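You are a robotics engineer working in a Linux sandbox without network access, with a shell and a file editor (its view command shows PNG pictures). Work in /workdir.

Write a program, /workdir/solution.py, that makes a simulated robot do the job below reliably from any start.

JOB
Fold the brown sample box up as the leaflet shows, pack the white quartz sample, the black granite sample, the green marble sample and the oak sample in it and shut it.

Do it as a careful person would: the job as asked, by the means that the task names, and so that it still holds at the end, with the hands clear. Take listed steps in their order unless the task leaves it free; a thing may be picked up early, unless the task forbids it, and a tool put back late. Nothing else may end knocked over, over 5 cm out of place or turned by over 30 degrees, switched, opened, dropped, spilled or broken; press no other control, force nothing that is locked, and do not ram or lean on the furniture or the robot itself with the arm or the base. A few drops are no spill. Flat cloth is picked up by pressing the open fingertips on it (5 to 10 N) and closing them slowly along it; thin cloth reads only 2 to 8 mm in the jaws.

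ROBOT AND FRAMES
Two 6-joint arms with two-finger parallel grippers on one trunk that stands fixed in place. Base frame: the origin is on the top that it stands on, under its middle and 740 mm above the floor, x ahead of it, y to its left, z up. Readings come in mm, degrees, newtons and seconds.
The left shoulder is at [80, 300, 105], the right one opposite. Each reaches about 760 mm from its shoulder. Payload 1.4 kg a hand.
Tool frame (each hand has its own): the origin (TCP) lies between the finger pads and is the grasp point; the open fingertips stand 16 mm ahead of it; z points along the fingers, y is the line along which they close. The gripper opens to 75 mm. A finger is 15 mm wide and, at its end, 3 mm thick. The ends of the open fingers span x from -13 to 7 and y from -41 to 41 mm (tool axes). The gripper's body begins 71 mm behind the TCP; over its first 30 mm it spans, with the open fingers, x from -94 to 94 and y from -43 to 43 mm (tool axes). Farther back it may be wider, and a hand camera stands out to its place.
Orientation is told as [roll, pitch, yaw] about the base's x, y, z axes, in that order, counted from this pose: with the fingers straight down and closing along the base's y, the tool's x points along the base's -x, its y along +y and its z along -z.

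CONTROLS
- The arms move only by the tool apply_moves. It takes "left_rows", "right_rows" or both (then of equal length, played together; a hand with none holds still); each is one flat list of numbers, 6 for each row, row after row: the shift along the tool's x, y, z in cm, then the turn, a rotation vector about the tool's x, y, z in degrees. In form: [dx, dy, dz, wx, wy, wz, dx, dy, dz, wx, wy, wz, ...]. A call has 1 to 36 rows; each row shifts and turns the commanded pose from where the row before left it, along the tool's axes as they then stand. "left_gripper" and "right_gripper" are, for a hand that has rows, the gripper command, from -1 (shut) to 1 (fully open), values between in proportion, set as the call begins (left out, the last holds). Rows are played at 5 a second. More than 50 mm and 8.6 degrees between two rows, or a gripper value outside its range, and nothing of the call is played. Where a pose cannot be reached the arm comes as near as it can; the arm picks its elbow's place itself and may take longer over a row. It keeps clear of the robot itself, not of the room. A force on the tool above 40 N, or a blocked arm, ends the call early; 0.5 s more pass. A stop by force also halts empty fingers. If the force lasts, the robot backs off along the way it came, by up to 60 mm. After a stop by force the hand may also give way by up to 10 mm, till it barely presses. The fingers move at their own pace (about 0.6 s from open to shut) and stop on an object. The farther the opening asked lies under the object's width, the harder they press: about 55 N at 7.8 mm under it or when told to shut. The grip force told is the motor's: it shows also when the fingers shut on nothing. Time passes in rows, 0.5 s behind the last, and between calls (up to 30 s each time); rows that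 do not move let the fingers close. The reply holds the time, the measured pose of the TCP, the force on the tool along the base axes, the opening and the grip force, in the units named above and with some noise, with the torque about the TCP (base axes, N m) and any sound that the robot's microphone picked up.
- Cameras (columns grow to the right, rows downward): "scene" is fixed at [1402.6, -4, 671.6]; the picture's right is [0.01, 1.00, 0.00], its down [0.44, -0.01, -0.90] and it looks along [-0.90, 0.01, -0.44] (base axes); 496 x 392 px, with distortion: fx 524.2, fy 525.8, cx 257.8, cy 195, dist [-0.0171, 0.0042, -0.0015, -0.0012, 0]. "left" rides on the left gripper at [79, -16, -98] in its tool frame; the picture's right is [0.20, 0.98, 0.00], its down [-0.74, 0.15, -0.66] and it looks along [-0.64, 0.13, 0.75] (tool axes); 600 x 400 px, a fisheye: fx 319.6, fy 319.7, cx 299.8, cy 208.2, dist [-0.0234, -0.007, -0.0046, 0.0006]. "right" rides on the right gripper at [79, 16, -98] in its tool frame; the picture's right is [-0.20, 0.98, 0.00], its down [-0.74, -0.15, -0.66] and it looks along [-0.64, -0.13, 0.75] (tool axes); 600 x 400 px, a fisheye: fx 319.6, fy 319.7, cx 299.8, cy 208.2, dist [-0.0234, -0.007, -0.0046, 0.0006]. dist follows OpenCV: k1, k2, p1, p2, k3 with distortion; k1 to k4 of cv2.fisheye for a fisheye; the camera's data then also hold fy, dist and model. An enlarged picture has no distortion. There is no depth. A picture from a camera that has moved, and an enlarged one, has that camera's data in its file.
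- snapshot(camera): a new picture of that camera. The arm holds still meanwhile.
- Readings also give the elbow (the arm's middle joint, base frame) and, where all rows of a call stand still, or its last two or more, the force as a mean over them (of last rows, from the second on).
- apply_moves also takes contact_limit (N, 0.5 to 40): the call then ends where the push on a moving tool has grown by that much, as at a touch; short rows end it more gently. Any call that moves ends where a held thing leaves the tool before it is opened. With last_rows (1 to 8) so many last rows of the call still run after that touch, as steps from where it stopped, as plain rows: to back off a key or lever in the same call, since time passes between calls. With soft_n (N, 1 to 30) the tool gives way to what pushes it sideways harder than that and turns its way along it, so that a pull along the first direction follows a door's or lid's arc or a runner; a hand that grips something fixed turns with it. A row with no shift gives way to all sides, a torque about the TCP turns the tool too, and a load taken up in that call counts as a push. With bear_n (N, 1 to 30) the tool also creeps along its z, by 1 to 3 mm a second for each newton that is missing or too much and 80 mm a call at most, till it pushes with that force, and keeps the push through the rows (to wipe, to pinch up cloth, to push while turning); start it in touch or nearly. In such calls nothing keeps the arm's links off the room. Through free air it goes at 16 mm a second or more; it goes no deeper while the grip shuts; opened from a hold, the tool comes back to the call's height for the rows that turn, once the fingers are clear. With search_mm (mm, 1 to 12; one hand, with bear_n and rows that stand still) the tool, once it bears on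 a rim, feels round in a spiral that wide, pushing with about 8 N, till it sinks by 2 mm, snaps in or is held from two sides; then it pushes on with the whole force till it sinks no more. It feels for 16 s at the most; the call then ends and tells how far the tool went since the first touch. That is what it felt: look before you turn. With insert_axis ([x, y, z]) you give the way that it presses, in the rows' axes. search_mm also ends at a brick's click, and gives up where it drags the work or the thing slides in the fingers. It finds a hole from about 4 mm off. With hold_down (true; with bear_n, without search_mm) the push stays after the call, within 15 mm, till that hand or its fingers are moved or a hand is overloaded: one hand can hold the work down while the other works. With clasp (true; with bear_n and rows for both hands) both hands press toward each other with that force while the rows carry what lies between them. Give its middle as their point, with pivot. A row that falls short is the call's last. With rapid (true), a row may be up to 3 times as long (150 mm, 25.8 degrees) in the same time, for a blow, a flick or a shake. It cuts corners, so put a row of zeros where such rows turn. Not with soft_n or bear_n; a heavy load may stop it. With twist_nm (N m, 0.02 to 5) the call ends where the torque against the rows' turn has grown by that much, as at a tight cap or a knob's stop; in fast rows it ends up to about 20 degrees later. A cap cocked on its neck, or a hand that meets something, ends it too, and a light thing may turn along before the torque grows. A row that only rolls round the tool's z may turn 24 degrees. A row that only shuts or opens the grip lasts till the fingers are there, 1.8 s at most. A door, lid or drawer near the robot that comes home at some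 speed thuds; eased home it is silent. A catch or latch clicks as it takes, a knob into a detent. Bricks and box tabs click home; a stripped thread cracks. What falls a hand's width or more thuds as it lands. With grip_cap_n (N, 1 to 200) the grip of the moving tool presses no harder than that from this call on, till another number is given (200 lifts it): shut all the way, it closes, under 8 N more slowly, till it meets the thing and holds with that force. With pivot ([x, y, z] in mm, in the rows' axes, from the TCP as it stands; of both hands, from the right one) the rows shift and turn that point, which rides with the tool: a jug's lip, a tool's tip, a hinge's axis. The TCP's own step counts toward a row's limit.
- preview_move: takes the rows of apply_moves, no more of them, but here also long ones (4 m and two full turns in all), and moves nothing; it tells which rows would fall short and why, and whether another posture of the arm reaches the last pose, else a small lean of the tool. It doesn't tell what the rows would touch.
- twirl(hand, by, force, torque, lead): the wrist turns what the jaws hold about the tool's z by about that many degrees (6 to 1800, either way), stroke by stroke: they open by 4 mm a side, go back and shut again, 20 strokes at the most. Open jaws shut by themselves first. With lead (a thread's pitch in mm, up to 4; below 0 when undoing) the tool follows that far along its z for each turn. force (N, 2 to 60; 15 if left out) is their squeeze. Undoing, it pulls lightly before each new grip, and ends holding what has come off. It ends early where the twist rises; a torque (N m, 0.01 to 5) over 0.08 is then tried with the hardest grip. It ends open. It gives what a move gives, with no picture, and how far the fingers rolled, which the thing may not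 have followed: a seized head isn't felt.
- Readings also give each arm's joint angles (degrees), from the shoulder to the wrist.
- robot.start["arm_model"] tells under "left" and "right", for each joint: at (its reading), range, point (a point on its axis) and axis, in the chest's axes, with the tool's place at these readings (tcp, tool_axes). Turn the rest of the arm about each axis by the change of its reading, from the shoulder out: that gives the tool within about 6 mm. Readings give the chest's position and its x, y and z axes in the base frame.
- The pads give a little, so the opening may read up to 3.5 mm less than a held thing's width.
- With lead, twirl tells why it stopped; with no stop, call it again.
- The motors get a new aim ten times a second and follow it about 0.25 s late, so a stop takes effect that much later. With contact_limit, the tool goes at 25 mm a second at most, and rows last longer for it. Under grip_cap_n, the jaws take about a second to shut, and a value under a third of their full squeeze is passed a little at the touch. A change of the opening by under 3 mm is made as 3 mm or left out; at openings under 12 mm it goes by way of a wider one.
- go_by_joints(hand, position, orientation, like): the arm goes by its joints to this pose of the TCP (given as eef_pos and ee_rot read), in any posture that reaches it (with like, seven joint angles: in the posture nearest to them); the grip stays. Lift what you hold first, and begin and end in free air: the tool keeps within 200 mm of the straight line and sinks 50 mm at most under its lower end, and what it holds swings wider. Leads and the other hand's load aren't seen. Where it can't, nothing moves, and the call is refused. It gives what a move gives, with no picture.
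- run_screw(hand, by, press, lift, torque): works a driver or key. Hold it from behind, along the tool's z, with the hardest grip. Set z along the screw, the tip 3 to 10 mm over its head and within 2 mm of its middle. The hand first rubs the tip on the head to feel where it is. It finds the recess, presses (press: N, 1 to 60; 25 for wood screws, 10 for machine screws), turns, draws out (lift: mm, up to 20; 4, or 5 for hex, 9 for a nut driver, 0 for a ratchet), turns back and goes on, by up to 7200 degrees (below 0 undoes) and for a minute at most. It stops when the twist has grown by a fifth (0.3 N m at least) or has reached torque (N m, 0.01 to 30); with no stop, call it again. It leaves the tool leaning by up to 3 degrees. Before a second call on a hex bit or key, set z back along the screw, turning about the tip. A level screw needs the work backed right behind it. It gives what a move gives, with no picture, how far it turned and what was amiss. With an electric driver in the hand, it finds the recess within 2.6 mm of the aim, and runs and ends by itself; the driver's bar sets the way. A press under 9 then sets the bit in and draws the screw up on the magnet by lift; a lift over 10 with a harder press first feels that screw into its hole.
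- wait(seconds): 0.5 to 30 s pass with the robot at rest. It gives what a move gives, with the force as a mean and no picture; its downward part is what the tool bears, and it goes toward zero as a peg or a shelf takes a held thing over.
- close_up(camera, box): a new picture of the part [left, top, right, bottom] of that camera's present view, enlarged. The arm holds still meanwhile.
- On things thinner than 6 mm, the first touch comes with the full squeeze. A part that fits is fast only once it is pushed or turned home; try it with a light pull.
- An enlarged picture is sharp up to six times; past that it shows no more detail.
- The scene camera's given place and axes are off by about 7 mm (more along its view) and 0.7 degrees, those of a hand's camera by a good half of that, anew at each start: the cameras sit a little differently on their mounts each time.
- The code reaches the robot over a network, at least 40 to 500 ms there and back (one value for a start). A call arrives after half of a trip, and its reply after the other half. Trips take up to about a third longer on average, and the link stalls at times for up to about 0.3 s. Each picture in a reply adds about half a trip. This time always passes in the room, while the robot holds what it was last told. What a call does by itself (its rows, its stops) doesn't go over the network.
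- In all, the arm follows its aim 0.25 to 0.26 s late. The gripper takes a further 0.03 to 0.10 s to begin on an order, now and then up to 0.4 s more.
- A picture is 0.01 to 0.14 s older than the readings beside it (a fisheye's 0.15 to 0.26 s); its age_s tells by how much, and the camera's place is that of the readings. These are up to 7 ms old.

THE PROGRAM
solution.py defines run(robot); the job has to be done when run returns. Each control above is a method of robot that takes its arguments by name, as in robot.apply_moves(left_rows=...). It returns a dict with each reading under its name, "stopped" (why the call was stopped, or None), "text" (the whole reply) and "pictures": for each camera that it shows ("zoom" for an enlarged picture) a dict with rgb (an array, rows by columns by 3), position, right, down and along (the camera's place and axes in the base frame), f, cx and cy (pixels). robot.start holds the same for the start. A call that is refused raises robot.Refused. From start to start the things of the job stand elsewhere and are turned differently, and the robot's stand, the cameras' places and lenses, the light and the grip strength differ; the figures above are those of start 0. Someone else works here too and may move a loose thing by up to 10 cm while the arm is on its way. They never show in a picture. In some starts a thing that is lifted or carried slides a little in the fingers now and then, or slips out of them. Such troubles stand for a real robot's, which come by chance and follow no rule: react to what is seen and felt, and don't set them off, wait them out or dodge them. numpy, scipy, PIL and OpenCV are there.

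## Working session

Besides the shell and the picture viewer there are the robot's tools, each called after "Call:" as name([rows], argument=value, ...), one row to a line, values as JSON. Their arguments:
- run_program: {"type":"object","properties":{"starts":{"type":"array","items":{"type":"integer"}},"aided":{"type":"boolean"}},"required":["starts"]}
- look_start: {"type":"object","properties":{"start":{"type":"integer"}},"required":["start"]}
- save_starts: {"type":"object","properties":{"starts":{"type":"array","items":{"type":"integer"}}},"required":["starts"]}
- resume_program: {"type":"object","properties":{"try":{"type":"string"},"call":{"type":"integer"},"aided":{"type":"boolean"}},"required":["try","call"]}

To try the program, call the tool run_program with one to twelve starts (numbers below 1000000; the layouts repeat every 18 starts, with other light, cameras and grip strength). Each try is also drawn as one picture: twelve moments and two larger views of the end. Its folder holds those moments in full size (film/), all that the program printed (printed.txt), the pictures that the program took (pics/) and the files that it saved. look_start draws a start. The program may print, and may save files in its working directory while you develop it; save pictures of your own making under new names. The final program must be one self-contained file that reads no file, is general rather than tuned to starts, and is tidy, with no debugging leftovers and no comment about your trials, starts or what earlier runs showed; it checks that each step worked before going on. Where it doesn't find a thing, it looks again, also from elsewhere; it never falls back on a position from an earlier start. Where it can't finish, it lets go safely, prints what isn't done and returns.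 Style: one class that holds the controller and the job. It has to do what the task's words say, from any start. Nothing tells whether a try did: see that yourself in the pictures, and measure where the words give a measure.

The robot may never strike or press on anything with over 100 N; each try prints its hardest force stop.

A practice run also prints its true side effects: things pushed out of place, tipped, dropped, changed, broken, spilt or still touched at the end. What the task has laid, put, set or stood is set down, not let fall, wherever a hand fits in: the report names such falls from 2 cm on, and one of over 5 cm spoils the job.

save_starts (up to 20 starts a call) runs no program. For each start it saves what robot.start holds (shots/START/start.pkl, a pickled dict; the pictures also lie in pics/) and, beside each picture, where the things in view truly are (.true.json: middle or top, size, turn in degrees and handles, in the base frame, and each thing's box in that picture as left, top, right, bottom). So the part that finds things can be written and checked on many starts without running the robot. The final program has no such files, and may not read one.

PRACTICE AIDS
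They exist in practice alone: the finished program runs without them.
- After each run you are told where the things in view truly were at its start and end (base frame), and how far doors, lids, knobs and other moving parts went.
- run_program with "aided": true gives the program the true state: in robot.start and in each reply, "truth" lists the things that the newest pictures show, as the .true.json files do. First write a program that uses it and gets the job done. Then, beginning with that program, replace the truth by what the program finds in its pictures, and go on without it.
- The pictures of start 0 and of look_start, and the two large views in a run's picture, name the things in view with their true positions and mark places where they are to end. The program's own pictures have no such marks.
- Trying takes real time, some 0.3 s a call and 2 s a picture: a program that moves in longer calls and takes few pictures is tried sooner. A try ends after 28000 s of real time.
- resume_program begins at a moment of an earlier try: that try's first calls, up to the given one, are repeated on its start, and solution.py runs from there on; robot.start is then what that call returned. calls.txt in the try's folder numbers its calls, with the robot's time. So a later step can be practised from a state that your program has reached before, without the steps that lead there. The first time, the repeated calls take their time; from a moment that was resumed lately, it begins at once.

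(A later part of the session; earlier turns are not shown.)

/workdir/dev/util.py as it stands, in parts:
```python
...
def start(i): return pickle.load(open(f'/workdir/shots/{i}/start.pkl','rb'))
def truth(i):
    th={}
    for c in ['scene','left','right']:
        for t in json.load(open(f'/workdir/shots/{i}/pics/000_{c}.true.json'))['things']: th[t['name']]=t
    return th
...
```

View /workdir/pics/tmp.png

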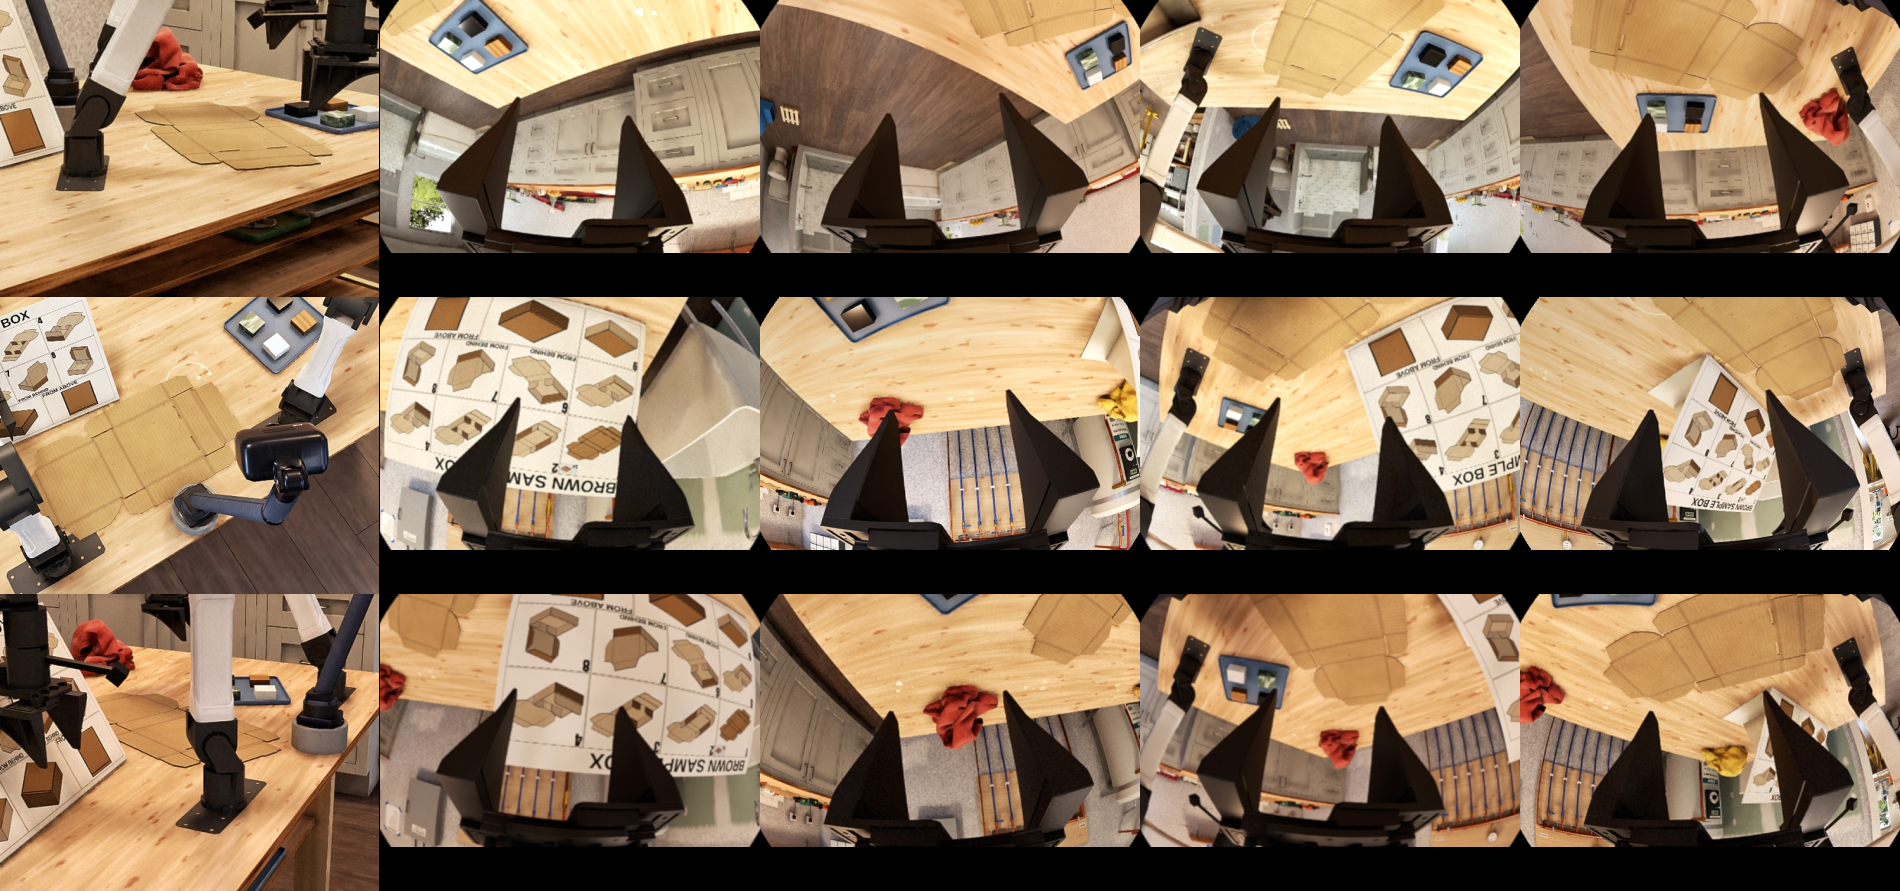

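```bash
cd /workdir; ls runs/032_start6 | tr '\n' ' '; f=$(ls runs/032_start6/*.py); grep -v "^STATE" $f | sed -n '/^def roll/,$p' | cut -c1-220 | head -40; for r in 033 034 035 036; do echo == $r; cat runs/$r*/printed.txt | cut -c1-150 | grep -E "^(roll|back|down|pinch|off|sweep|held|free|MARK)" | tail -16; done
```

```text
calls.txt film film.png pics printed.txt solution.py state_112.txt state_128.txt def roll(d,h,w=50):
    d.boxframe(); o=d.W(0,-76.5,0); az=d.yaw-90; u=toward(az); R=tool(d.heading(h,o,az+90)); sg=np.sign(R[:,1]@u); o=o+R[:,0]*12
    def A(r,z,w,fd=0,fz=0): return by_finger(o+u*r+z*UP,R,-sg*w/2,fd*u+fz*UP)
    def rep(t):
        p,Q=d.pose(h); b=p-Q[:,1]*sg*d.op(h)/2-o; d.rep(t,end=''); print(' in %.1f %.1f op %.1f F'%(b@u,b[2],d.op(h)),d.felt(h)@d.B)
    d.move(**{h:[A(85,100,w),A(80,55,w)]},grip={h:w})
    for r,z,fd,fz in ((45,65,-1,.5),(5,80,-2,0),(-15,76,-3,-1),(-27,64,-3,-3),(-33,50,-1,-4),(-33,40,0,-4)):
        d.move(**{h:A(r,z,w,fd,fz)},mm=6); rep('roll')
    d.zoom(o,100)
    d.move(**{h:A(-29,38,34,0,-4)},grip={h:34},mm=5); rep('back')
    d.move(**{h:A(-29,25,34,0,-4)},mm=5); rep('down')
    d.move(**{h:A(-22,18,24,0,-2)},grip={h:24},mm=5); rep('down'); d.zoom(o,100)
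    d.move(**{h:A(-9,16,10)},grip={h:9},mm=5,hold=2); rep('pinch')
    d.move(**{h:A(-6,16,5)},grip={h:4},mm=5,hold=2); rep('pinch')
    d.move(**{h:[A(-18,16,30),A(-18,90,30)]},grip={h:30},mm=8); rep('off'); d.zoom(o,100)
def run(robot):
    d=X(robot)
    front(d,'right','left')
    roll(d,'right'); d.mark('rolled')
== 033
held   89s l 40.0,1.6,15.2 e-1.5,1.6,-2.8 F-6.0,-0.2,-11.7 op0 | LS=60 RFE=-69 RS=158 RBE=-69 | 283 -50 2 75 0
off    92s l 120.2,-0.8,68.8 e-1.3,-0.8,-1.2 F0.1,0.0,0.7 op0 | LS=60 RFE=-34 RS=92 RBE=-35 | 283 -50 2 75 0
held   113s r -47.4,1.6,19.8 e-7.9,1.6,1.8 F7.0,0.2,-12.6 op0 | LFE=-28 LS=147 RFE=-34 RS=85 LBE=-28 RBE=-34 | 283 -49 2 75 0
off    115s r -122.9,-1.0,69.1 e-1.4,-1.0,-0.9 F0.0,0.2,0.4 op0 | LFE=-13 LS=87 RFE=-34 RS=85 LBE=-13 RBE=-34 | 283 -49 2 75 0
MARK sides 67
== 034
sweep  133s LFE=2 LS=103 RFE=-29 RS=80 LBE=-13 RBE=-26 | 277 -39 2 73 0 finger -5 -20 op 55 [1.1 2.4 0.6]
pinch  135s LFE=2 LS=111 RFE=-29 RS=80 LBE=-13 RBE=-26 | 277 -39 2 73 0 finger -12 -34 op 24 [1.6 0.8 0. ]
off    137s LS=87 RFE=-28 RS=80 LBE=-13 RBE=-26 | 277 -39 2 73 0 finger -23 -25 op 45 [0.2 0.1 1.8]
sweep  144s LS=93 RFE=-28 RS=80 LBE=44 RBE=-26 | 292 -44 2 80 0 finger -14 -6 op 55 [-0.9 -4.6 -2.9]
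pinch  146s LS=93 RFE=-28 RS=80 LBE=50 RBE=-27 | 294 -45 2 81 0 finger -14 -13 op 24 [ 0.7 -4.1 -3.2]
off    148s LS=87 RFE=-28 RS=80 LBE=24 RBE=-27 | 294 -45 2 81 0 finger -25 -23 op 45 [-0.3 -0.7  1.4]
sweep  168s LS=78 RFE=136 RS=88 LBE=24 RBE=-27 | 290 -45 2 82 0 finger -14 -15 op 55 [ 0.2  2.2 -1. ]
pinch  169s LS=78 RFE=142 RS=87 LBE=24 RBE=-27 | 290 -45 2 82 0 finger -21 -28 op 24 [-0.2  1.  -0.1]
off    171s LS=78 RFE=77 RS=79 LBE=24 RBE=-27 | 290 -45 2 82 0 finger -25 -24 op 45 [-0.4  0.1 -0.9]
sweep  180s LS=77 RFE=77 RS=81 LBE=24 RBE=-26 | 290 -45 2 82 0 finger -14 -29 op 55 [ 0.3  0.  -0.3]
pinch  181s LS=77 RFE=77 RS=86 LBE=24 RBE=-26 | 290 -45 2 82 0 finger -21 -37 op 24 [-0.3  0.1 -0.6]
off    183s LS=77 RFE=77 RS=86 LBE=24 RBE=-26 | 290 -45 2 82 0 finger -25 -26 op 45 [0.  0.1 1. ]
MARK ears 98
== 035
roll   238s LFE=82 IW=14 WT=44 FW=61 LS=78 RFE=82 RS=78 LBE=74 RBE=69 | 281 -46 2 73 0 in 11.8 74.6 op 50.5 F [-0.1  0.5  0.7]
roll   240s LFE=85 IW=14 WT=50 FW=73 LS=77 RFE=85 RS=77 LBE=74 RBE=69 | 281 -46 2 73 0 in -7.9 71.6 op 50.5 F [-0.   0.5  0.2]
roll   242s LFE=94 IW=18 WT=55 FW=82 LS=78 RFE=95 RS=78 LBE=74 RBE=69 | 281 -46 2 73 0 in -22.5 64.3 op 50.5 F [-0.2  0.3 -2. ]
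roll   243s LFE=109 IW=23 WT=59 FW=92 LS=83 RFE=110 RS=83 LBE=74 RBE=69 | 281 -46 2 73 0 in -34.5 53.0 op 50.5 F [-0.1 -0.3 -4.3]
roll   244s LFE=107 IW=26 WT=66 FW=91 LS=86 RFE=109 RS=86 LBE=74 RBE=69 | 281 -46 2 73 0 in -33.0 48.3 op 50.5 F [ 0.1 -1.2 -6.8]
back   245s LFE=99 IW=27 WT=74 FW=87 LS=88 RFE=104 RS=88 LBE=74 RBE=69 | 281 -46 2 73 0 in -30.1 45.6 op 33.8 F [ 0.1 -1.  -7.5]
down   246s LFE=89 IW=27 WT=82 FW=82 LS=88 RFE=95 RS=89 LBE=74 RBE=69 | 281 -46 2 73 0 in -25.8 43.3 op 33.5 F [  0.6  -1.  -12.6]
down   248s LFE=89 IW=26 WT=82 FW=85 LS=88 RFE=93 RS=89 LBE=74 RBE=69 | 281 -46 2 73 0 in -19.0 43.4 op 24.2 F [  0.7  -1.1 -13.9]
pinch  249s LFE=90 IW=21 WT=92 FW=88 LS=89 RFE=90 RS=89 LBE=74 RBE=69 | 281 -46 2 73 0 in -7.7 44.1 op 10.8 F [  0.6  -1.3 -13.1]
pinch  251s LFE=89 IW=15 WT=90 FW=87 LS=89 RFE=89 RS=89 LBE=74 RBE=69 | 281 -46 2 73 0 in -2.0 46.3 op 3.7 F [  0.7  -1.2 -13.9]
off    255s LFE=80 IW=14 WT=49 FW=54 LS=80 RFE=82 RS=78 LBE=74 RBE=69 | 281 -46 2 73 0 in -16.3 90.0 op 30.4 F [0.2 0.4 0.1]
MARK rolled 143
== 036
roll   238s LFE=82 IW=14 WT=45 FW=61 LS=78 RFE=82 RS=78 LBE=74 RBE=69 | 281 -46 2 73 0 in 9.9 76.8 op 45.6 F [-0.   0.6  0.6]
roll   240s LFE=85 IW=14 WT=51 FW=73 LS=78 RFE=85 RS=77 LBE=74 RBE=69 | 281 -46 2 73 0 in -9.7 73.5 op 45.3 F [-0.   0.6  0.3]
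roll   241s LFE=96 IW=18 WT=55 FW=84 LS=78 RFE=96 RS=78 LBE=74 RBE=69 | 281 -46 2 73 0 in -26.3 65.2 op 45.6 F [-0.1  0.3 -1.5]
roll   242s LFE=106 IW=23 WT=59 FW=90 LS=82 RFE=107 RS=82 LBE=74 RBE=69 | 281 -46 2 73 0 in -34.8 54.7 op 45.6 F [ 0.1 -0.8 -4.1]
roll   244s LFE=107 IW=27 WT=66 FW=91 LS=86 RFE=109 RS=86 LBE=74 RBE=69 | 281 -46 2 73 0 in -35.7 47.4 op 45.6 F [ 0.4 -1.7 -7.4]
roll   245s LFE=106 IW=35 WT=62 FW=91 LS=87 RFE=108 RS=87 LBE=74 RBE=69 | 281 -46 1 73 0 in -35.7 44.6 op 45.6 F [  0.5  -2.2 -11.9]
roll   246s LFE=106 IW=42 WT=60 FW=91 LS=87 RFE=108 RS=88 LBE=74 RBE=69 | 281 -46 1 73 0 in -35.1 42.3 op 45.6 F [  0.7  -2.5 -13.7]
down   247s LFE=90 IW=39 WT=97 FW=90 LS=90 RFE=91 RS=90 LBE=74 RBE=69 | 281 -46 2 73 0 in -27.3 25.1 op 29.8 F [ 0.2 -0.7 -5.4]
down   248s LFE=90 IW=60 WT=96 FW=90 LS=90 RFE=90 RS=90 LBE=74 RBE=69 | 281 -46 2 73 0 in -15.4 24.6 op 18.0 F [ 0.1 -0.4 -4. ]
pinch  250s LFE=90 IW=74 WT=87 FW=90 LS=89 RFE=90 RS=89 LBE=74 RBE=69 | 281 -46 1 73 0 in -14.5 25.3 op 16.1 F [-0.1 -0.9 -4.3]
pinch  251s LFE=90 IW=76 WT=86 FW=90 LS=89 RFE=90 RS=89 LBE=74 RBE=69 | 281 -46 1 73 0 in -14.3 25.3 op 15.8 F [-0.1 -1.  -4.4]
off    254s LFE=80 IW=40 WT=51 FW=54 LS=80 RFE=82 RS=78 LBE=74 RBE=69 | 281 -46 2 73 0 in -19.9 87.2 op 29.4 F [-0.1 -0.1  1.4]
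MARK rolled 144
```

```bash
cd /workdir; cat > /tmp/a.py <<'E'
import sys; sys.path.insert(0,'dev')
from util import *
c=start(13)['pictures']['scene']
for u,v in ((7,161),(327,-3),(472,236),(100,392),(190,392)):
    d=c['along']+c['right']*(u-c['cx'])/c['f']+c['down']*(v-c['cy'])/c['f']; print((c['position']-d*c['position'][2]/d[2]).round())
for i in range(18):
    t=truth(i); print(i,[(k.split()[-1],[int(x) for x in t[k]['centre'][:2]],t[k].get('yaw')) for k in t if k in('red t-shirt','box leaflet','blue sample tray','white quartz sample','black granite sample') or 'yellow' in k])
E
python3 /tmp/a.py
```

```text
[809. 485.   0.]
[ 874. -744.    0.]
[-111. -582.   -0.]
[ 44. 505.   0.]
[-72. 309.   0.]
0 [('sample', [527, 187], -154.0), ('sample', [410, 230], -154.0), ('tray', [469, 209], -150.0)]
1 [('sample', [493, 182], -52.0), ('sample', [474, 59], -52.0), ('tray', [484, 120], -48.0), ('t-shirt', [184, 496], None)]
2 [('sample', [487, 121], -131.0), ('sample', [363, 115], -131.0), ('tray', [425, 118], -127.0), ('t-shirt', [184, 496], None)]
3 [('sample', [430, 1], 41.0), ('sample', [555, -11], 41.0), ('t-shirt', [184, 425], None)]
4 [('sample', [480, 184], -15.0), ('sample', [541, 75], -15.0), ('tray', [511, 129], -11.0), ('t-shirt', [184, 496], None)]
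5 [('sample', [189, -234], 24.0), ('sample', [305, -282], 24.0), ('leaflet', [354, 428], -85.0), ('tray', [247, -258], 28.0), ('t-shirt', [670, -331], None)]
6 [('sample', [400, 159], -176.0), ('sample', [308, 244], -176.0), ('tray', [354, 201], -172.0)]
7 [('sample', [395, 144], 144.0), ('sample', [379, 268], 144.0), ('tray', [387, 206], 148.0)]
8 [('sample', [465, 1], 139.0), ('sample', [460, 126], 139.0), ('t-shirt', [184, 425], None)]
9 [('sample', [560, 67], -148.0), ('sample', [439, 97], -148.0), ('t-shirt', [184, 425], None), ('tray', [499, 82], -144.0)]
10 [('sample', [502, 89], 172.0), ('sample', [429, 191], 172.0), ('tray', [465, 140], 176.0), ('t-shirt', [184, 425], None)]
11 [('sample', [316, 215], 17.0), ('sample', [425, 155], 17.0), ('tray', [370, 185], 21.0), ('t-shirt', [149, 531], None)]
12 [('sample', [232, 129], 118.0), ('sample', [270, 248], 118.0), ('tray', [251, 188], 122.0)]
13 [('sample', [231, -370], 7.0), ('sample', [327, -448], 7.0), ('leaflet', [427, 208], -96.0), ('tray', [279, -409], 11.0)]
14 [('sample', [422, 214], -1.0), ('sample', [507, 122], -1.0), ('tray', [465, 168], 3.0)]
15 [('sample', [429, 108], -151.0), ('sample', [310, 146], -151.0), ('tray', [369, 127], -147.0), ('t-shirt', [149, 531], None)]
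16 [('sample', [369, 214], -85.0), ('sample', [286, 120], -85.0), ('tray', [328, 167], -81.0)]
17 [('sample', [432, 87], 105.0), ('sample', [497, 194], 105.0), ('tray', [465, 140], 109.0), ('t-shirt', [184, 425], None)]
```

```bash
cd /workdir; ls; wc -l src/* dev/*.py | tail -80
```

```text
__pycache__
dev
pics
runs
shots
solution.py
src
start0
   188 src/a_geometry.py
   115 src/b_box.py
   106 src/c_motion.py
    97 src/d_plan.py
   147 dev/arm.py
     9 dev/blank.py
    77 dev/cal.py
    15 dev/dims.py
    30 dev/e1.py
    35 dev/e10.py
    27 dev/e11.py
    18 dev/e12.py
     6 dev/e13.py
     4 dev/e14.py
     4 dev/e15.py
     4 dev/e16.py
     9 dev/e17.py
     3 dev/e18.py
     4 dev/e19.py
    22 dev/e2.py
    10 dev/e20.py
    27 dev/e21.py
    25 dev/e22.py
    32 dev/e23.py
    13 dev/e24.py
     3 dev/e25.py
     9 dev/e26.py
    60 dev/e27.py
    52 dev/e28.py
    56 dev/e29.py
    24 dev/e3.py
    54 dev/e30.py
    18 dev/e4.py
    22 dev/e5.py
    24 dev/e6.py
    21 dev/e7.py
    13 dev/e8.py
    27 dev/e9.py
     6 dev/fake.py
    19 dev/fing.py
    15 dev/kin.py
    97 dev/lib.py
    13 dev/logs.py
    37 dev/mock.py
    50 dev/mosaic.py
    37 dev/p1.py
    60 dev/p2.py
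    75 dev/p3.py
    42 dev/p4.py
    30 dev/p5.py
    41 dev/s1.py
    14 dev/sheet.py
    14 dev/t_arm.py
    25 dev/t_arm2.py
    58 dev/t_col.py
    47 dev/t_col0.py
    14 dev/t_col1.py
     8 dev/t_col2.py
    18 dev/t_fit.py
     7 dev/t_g.py
    14 dev/t_k.py
    12 dev/t_map.py
    16 dev/t_tip.py
     8 dev/t_tip2.py
    24 dev/t_w.py
    18 dev/top.py
    28 dev/util.py
   106 dev/vis.py
    59 dev/xp.py
   164 dev/y.py
  2586 total
```

```bash
cd /workdir; cat src/a_geometry.py src/b_box.py
```

```text
"""Folds a flat mailer box as its leaflet shows, packs four samples in it and shuts it.

Lengths are in mm, angles in degrees, forces in N. Points are in the base frame unless they are said
to be in the box's frame: origin in the middle of its floor, X to its right, Y toward its lid.
"""
import re
from collections import namedtuple
from itertools import product

import cv2
import numpy as np
from scipy import ndimage, optimize
from scipy.spatial.transform import Rotation

# ------------------------------------------------------------------------------------ geometry

EX, EY, UP = np.eye(3)
ZERO = np.zeros(3)
DOWN = np.diag([-1., 1., -1.])


def cos_sin(degrees):
    return np.cos(np.radians(degrees)), np.sin(np.radians(degrees))


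def wrap(degrees):
    return (degrees + 180) % 360 - 180


def length(vectors):
    return np.linalg.norm(vectors, axis=-1)


def dot(a, b):
    return (a * b).sum(-1)


def toward(azimuth):
    c, s = cos_sin(azimuth)
    return np.stack([c, s, 0 * c], -1)


def azimuth_of(vector):
    return np.degrees(np.arctan2(vector[..., 1], vector[..., 0]))


def turn_by(vector):
    return cv2.Rodrigues(np.radians(np.asarray(vector, float)))[0]


def turn_of(axes):
    return np.degrees(Rotation.from_matrix(axes).as_rotvec())


def tool(heading, lean=0., lean_to=0.):
    """Axes of a hand that points down, its camera behind `heading`, its wrist leant toward `lean_to`."""
    return turn_by(lean * toward(lean_to + 90)) @ turn_by(heading * UP) @ DOWN


def fingers(along, edge):
    """Axes of a hand whose fingers point `along`, with their straight edge toward `edge`."""
    x = edge - along * (edge @ along)
    x = x / length(x)
    return np.stack([x, np.cross(along, x), along], 1)


# ------------------------------------------------------------------------------------ the arms

HANDS = ('left', 'right')
OTHER = {'left': 'right', 'right': 'left'}
SIDE = {'left': 1, 'right': -1}
FOOT = {hand: np.array([60., 300. * SIDE[hand], 105.]) for hand in HANDS}
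LOW = np.array([-148., -88., 2., -88., -88., -118.])
HIGH = np.array([148., 118., 175., 88., 88., 118.])
STIFFNESS = np.array([80., 80., 80., 10., 10., 10.])          # N m / rad
UPPER_ARM, FOREARM, FOREARM_BEND, WRIST_LINK = 264., 252.24, 13.76, 74.
TIP = np.array([-3., 0., 16.])                                # the fingertips' middle, from the TCP
WRIST_TO_TIP = np.array([44., 0., 166.3]) + TIP


def links(hand, joints):
    """Origins [..., 5, 3] and axes [..., 5, 3, 3] of foot, upper arm, forearm, wrist and fingertips."""
    swing, q2, q3, q4, q5, q6 = np.moveaxis(joints, -1, 0)
    out, side = toward(swing), toward(swing + 90)

    def pitched(angle):
        c, s = cos_sin(angle[..., None])
        return np.stack([c * out - s * UP, side, s * out + c * UP], -1)

    foot, upper, fore, wrist = map(pitched, (0 * q2, q2, q2 + q3 - FOREARM_BEND, q2 + q3 + q4))
    (c5, s5), (c6, s6) = cos_sin(q5[..., None]), cos_sin(q6[..., None])
    across = c5 * side - s5 * wrist[..., 2]
    tip = np.stack([c6 * wrist[..., 0] + s6 * across, c6 * across - s6 * wrist[..., 0],
                    c5 * wrist[..., 2] + s5 * side], -1)
    steps = [FOOT[hand] + 0 * out, 20 * out, UPPER_ARM * upper[..., 2],
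             FOREARM * fore[..., 2] + WRIST_LINK * wrist[..., 2], tip @ WRIST_TO_TIP]
    return np.cumsum(np.stack(steps, -2), -2), np.stack([foot, upper, fore, wrist, tip], -3)


def forward(hand, joints):
    origins, axes = links(hand, joints)
    return origins[..., 4, :], axes[..., 4, :, :]


def inverse(hand, tip, axes):
    """Joint angles for a pose of the fingertips; not a number where it lies beyond the arm's length."""
    wrist = tip - axes @ WRIST_TO_TIP - FOOT[hand]
    swing = azimuth_of(wrist)
    out, side, x, z = toward(swing), toward(swing + 90), axes[..., 0], axes[..., 2]
    pitch = np.degrees(np.arctan2(dot(z, out), z[..., 2]))
    pitch = (pitch + 45) % 360 - 45
    c, s = cos_sin(pitch)
    far, high = dot(wrist, out) - WRIST_LINK * s - 20, wrist[..., 2] - WRIST_LINK * c
    cosine = (far ** 2 + high ** 2 - UPPER_ARM ** 2 - FOREARM ** 2) / (2 * UPPER_ARM * FOREARM)
    bend = np.arccos(np.where(abs(cosine) <= 1, cosine, np.nan))
    q2 = np.degrees(np.arctan2(far, high) - np.arctan2(FOREARM * np.sin(bend), UPPER_ARM + FOREARM * np.cos(bend)))
    q3 = np.degrees(bend) + FOREARM_BEND
    level = c[..., None] * out - s[..., None] * UP
    q5 = np.degrees(np.arcsin(np.clip(dot(z, side), -1, 1)))
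    q6 = np.degrees(np.arctan2(dot(np.cross(level, x), z), dot(level, x)))
    return np.stack([swing, q2, q3, pitch - q2 - q3, q5, q6], -1)


def spare(joints):
    """How far the joints are from their limits."""
    return np.nan_to_num(np.minimum(joints - LOW, HIGH - joints), nan=-99.).min(-1)


def levers(hand, joints):
    """Joint torques (N m) for each newton of push at the fingertips, and for each N m of twist."""
    origins, axes = links(hand, joints)
    points = origins[..., [0, 1, 2, 3, 3, 3], :]
    points[..., 3, :] -= WRIST_LINK * axes[..., 3, :, 2]
    side = axes[..., 0, :, 1]
    about = np.stack([axes[..., 0, :, 2], side, side, side, -axes[..., 3, :, 0], axes[..., 4, :, 2]], -2)
    return np.cross(about, origins[..., 4:, :] - points) / 1000, about


def bent(hand, joints, push, twist):
    """The joint angles to ask for, so that the soft arm stands at `joints` while it pushes and twists."""
    per_push, per_twist = levers(hand, joints)
    return joints + np.degrees((dot(per_push, push[..., None, :]) + dot(per_twist, twist[..., None, :])) / STIFFNESS)


# An arm's bulk as balls: link, middle in that link's axes, radius. The fingers' balls come last.
BULK = np.array(
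    [(0, 0, 0, z, 56) for z in (-65, 0)]
    + [(1, 0, 0, z, 42) for z in (60, 115, 170, 220, 264)]
    + [(2, -55 + 55 * t, 0, 25 + 227 * t, 37) for t in np.linspace(0, .85, 6)]
    + [(3, 0, 0, -74, 48)] + [(3, x, 0, 0, 42) for x in (-65, -25, 15)]
    + [(4, -41, 0, -145, 33)] + [(4, x, y, -102, 24) for x in (-72, -41, -10) for y in (-22, 22)]
    + [(4, 40, -8, -110, 17), (4, 82, -16, -116, 19)]
    + [(4, x, y * (r - 5), z, r) for x, z, r in ((0, -6, 6), (0, -28, 9), (0, -56, 12), (-25, -30, 9), (-52, -58, 12))
       for y in (-1, 1)], float)
RADII = BULK[:, 4]
FIRST_WRIST, FIRST_FINGER = 13, len(BULK) - 10
TABLE_WEIGHT = np.where(np.arange(len(BULK)) < FIRST_FINGER, 1, 3)      # fingers have to come close to the table
TABLE_GRACE = np.where(BULK[:, 3] == -6, 99, 0)
POLE_RADIUS, POLE_FOOT_RADIUS, POLE_FOOT_HEIGHT = 28., 50., 95.


def balls(hand, joints, opening):
    """Middles [..., ball, 3] of the balls that make up an arm."""
    origins, axes = links(hand, np.nan_to_num(joints))
    link, local = BULK[:, 0].astype(int), BULK[:, 1:4] * [1, SIDE[hand], 1]
    middles = origins[..., link, :] + dot(axes[..., link, :, :], local[:, None, :])
    apart = np.sign(local[FIRST_FINGER:, 1:2]) * np.asarray(opening)[..., None, None] / 2
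    middles[..., FIRST_FINGER:, :] += apart * axes[..., 4:, :, 1]
    return middles


def gap_between(a, radii_a, b, radii_b):
    """The least gap between two sets of balls."""
    square = dot(a, a)[..., :, None] + dot(b, b)[..., None, :] - 2 * a @ np.swapaxes(b, -1, -2)
    return (np.sqrt(np.maximum(square, 0)) - radii_a[:, None] - radii_b).min((-1, -2))


def gap_to_robot(middles):
    """An arm's least gap to the camera pole and to its own foot and upper arm."""
    rest, radii = middles[..., 2:, :], RADII[2:]
    out = length(rest[..., :2])
    pole = np.minimum(out - POLE_RADIUS, np.maximum(out - POLE_FOOT_RADIUS, rest[..., 2] - POLE_FOOT_HEIGHT)) - radii
    own = gap_between(middles[..., FIRST_WRIST + 4:, :], RADII[FIRST_WRIST + 4:], middles[..., :7, :], RADII[:7]) - 12
    return np.minimum(pole.min(-1), own)


def gap_to_table(middles):
    return ((middles[..., 2] - RADII) * TABLE_WEIGHT + TABLE_GRACE)[..., 2:].min(-1)


# ------------------------------------------------------------------------------------ the box

CARD = 3.
HALF, WALL = 76.5, 48.                  # the floor's half width between creases; the walls' height
EAR_CREASE, TOP_CREASE, INNER_CREASE = 73.2, -124.5, -131.2
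LID_CREASE, FLAP_CREASE, WING_CREASE = 124.5, 267.7, 71.8
FRONT_END, FLAP_END = -175.5, 307.
Panel = namedtuple('Panel', 'parent crease outward outline')


def mirrored(half):
    return half + [(-x, y) for x, y in reversed(half)]


def flat_panels():
    """Each panel of the flat blank: what it hangs on, a point of that crease, its way outward, its outline."""
    panels = {
        'floor': Panel(None, None, None, mirrored([(HALF, -HALF), (HALF, HALF)])),
        'front wall': Panel('floor', (0, -HALF), -EY, mirrored([(75.5, TOP_CREASE), (75.5, -HALF)])),
        'wall top': Panel('front wall', (0, TOP_CREASE), -EY, mirrored([(72.5, INNER_CREASE), (72.5, TOP_CREASE)])),
        'inner wall': Panel('wall top', (0, INNER_CREASE), -EY, mirrored([(71.7, FRONT_END), (71.7, INNER_CREASE)])),
        'back wall': Panel('floor', (0, HALF), EY, mirrored([(75.5, HALF), (75.5, LID_CREASE)])),
        'lid': Panel('back wall', (0, LID_CREASE), EY, mirrored([(WING_CREASE, LID_CREASE), (WING_CREASE, FLAP_CREASE)])),
        'lid flap': Panel('lid', (0, FLAP_CREASE), EY, mirrored([(66, FLAP_CREASE), (55, FLAP_END)]))}
    for name, sign in (('left', -1), ('right', 1)):
        def outline(*points):
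            return [(sign * x, y) for x, y in points[::sign]]

        side = f'{name} side'
        panels[side] = Panel('floor', (sign * HALF, 0), sign * EX, outline(
            (HALF, -EAR_CREASE), (124.3, -EAR_CREASE), (124.3, EAR_CREASE), (HALF, EAR_CREASE)))
        panels[f'{name} front ear'] = Panel(side, (0, -EAR_CREASE), -EY, outline(
            (78.5, -131.7), (111, -131.7), (122.4, -113), (122.4, -EAR_CREASE), (78.5, -EAR_CREASE)))
        panels[f'{name} back ear'] = Panel(side, (0, EAR_CREASE), EY, outline(
            (78.5, EAR_CREASE), (122.4, EAR_CREASE), (122.4, 110), (113, 129.3), (78.5, 129.3)))
        panels[f'{name} lid wing'] = Panel('lid', (sign * WING_CREASE, 0), sign * EX, outline(
            (WING_CREASE, 131.5), (84, 134), (101, 152), (111, 176), (111, 245), (WING_CREASE, 259)))
    return panels


PANELS = flat_panels()
CREASES = [name for name in PANELS if name != 'floor']


def folded(angles):
    """For each panel the turn and the shift that take it from the flat blank to its place in the box's frame."""
    places = {'floor': (np.eye(3), ZERO)}
    for name in CREASES:
        panel = PANELS[name]
        point = np.array([*panel.crease, CARD / 2])
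        turn = turn_by(angles[name] * np.array([panel.outward[1], -panel.outward[0], 0]))
        axes, shift = places[panel.parent]
        places[name] = axes @ turn, axes @ (point - turn @ point) + shift
    return places


def gap_to_box(middles, radii, angles, names=PANELS):
    """The least gap between balls, given in the box's frame, and these panels."""
    places, gaps = folded(angles), []
    for name in names:
        axes, shift = places[name]
        outline = np.array(PANELS[name].outline)
        flat = (middles - shift) @ axes
        beyond = flat - np.clip(flat, [*outline.min(0), 0], [*outline.max(0), CARD])
        gaps.append((length(beyond) - radii).min(-1))
    return np.min(gaps, 0)


# A pose of the fingertips, with the force and the torque (N m) that they exert and the opening of the jaws.
Aim = namedtuple('Aim', 'tip axes jaws push twist', defaults=[0., ZERO, ZERO])


def raised(aim, by):
    return Aim(aim.tip + by * UP, aim.axes, aim.jaws)


def drawn_back(aim, by):
    return Aim(aim.tip - by * aim.axes[:, 2], aim.axes, aim.jaws)


def by_finger(point, axes, jaws, finger, push=ZERO):
    """The aim that puts the pad of one finger (1 or -1 along the tool's y) on a point."""
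    lever = axes[:, 1] * finger * jaws / 2
    return Aim(point - lever, axes, jaws, push, np.cross(lever, push) / 1000)


def stacked(aims):
    return Aim(*(np.array(field, float) for field in zip(*aims)))


def carried(aim, axes, origin):
    """An aim, or a stack of aims, that is given in a frame, told in the frame outside."""
    back = np.swapaxes(axes, -1, -2)
    if axes.ndim > 2:
        axes, origin = axes[:, None], origin[:, None]
    return Aim(aim.tip @ back + origin, axes @ aim.axes, aim.jaws, aim.push @ back, aim.twist @ back)


def frame_of(place):
    """Axes and origin of a thing that stands at (x, y, yaw), or of a stack of them."""
    place = np.asarray(place, float)
    x = toward(place[..., 2])
    return np.stack([x, toward(place[..., 2] + 90), UP + 0 * x], -1), place * [1, 1, 0]


def bulk(hand, aim):
    """How far an aim is from the joints' limits, and the arm's balls, as it stands and as it is asked to."""
    joints = inverse(hand, aim.tip, aim.axes)
    asked = bent(hand, np.nan_to_num(joints), aim.push, aim.twist)
    return np.minimum(spare(joints), spare(asked)), balls(hand, joints, aim.jaws), balls(hand, asked, aim.jaws)


REST = {hand: Aim(np.array([300., 350. * SIDE[hand], 150.]), tool(0)) for hand in HANDS}
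```

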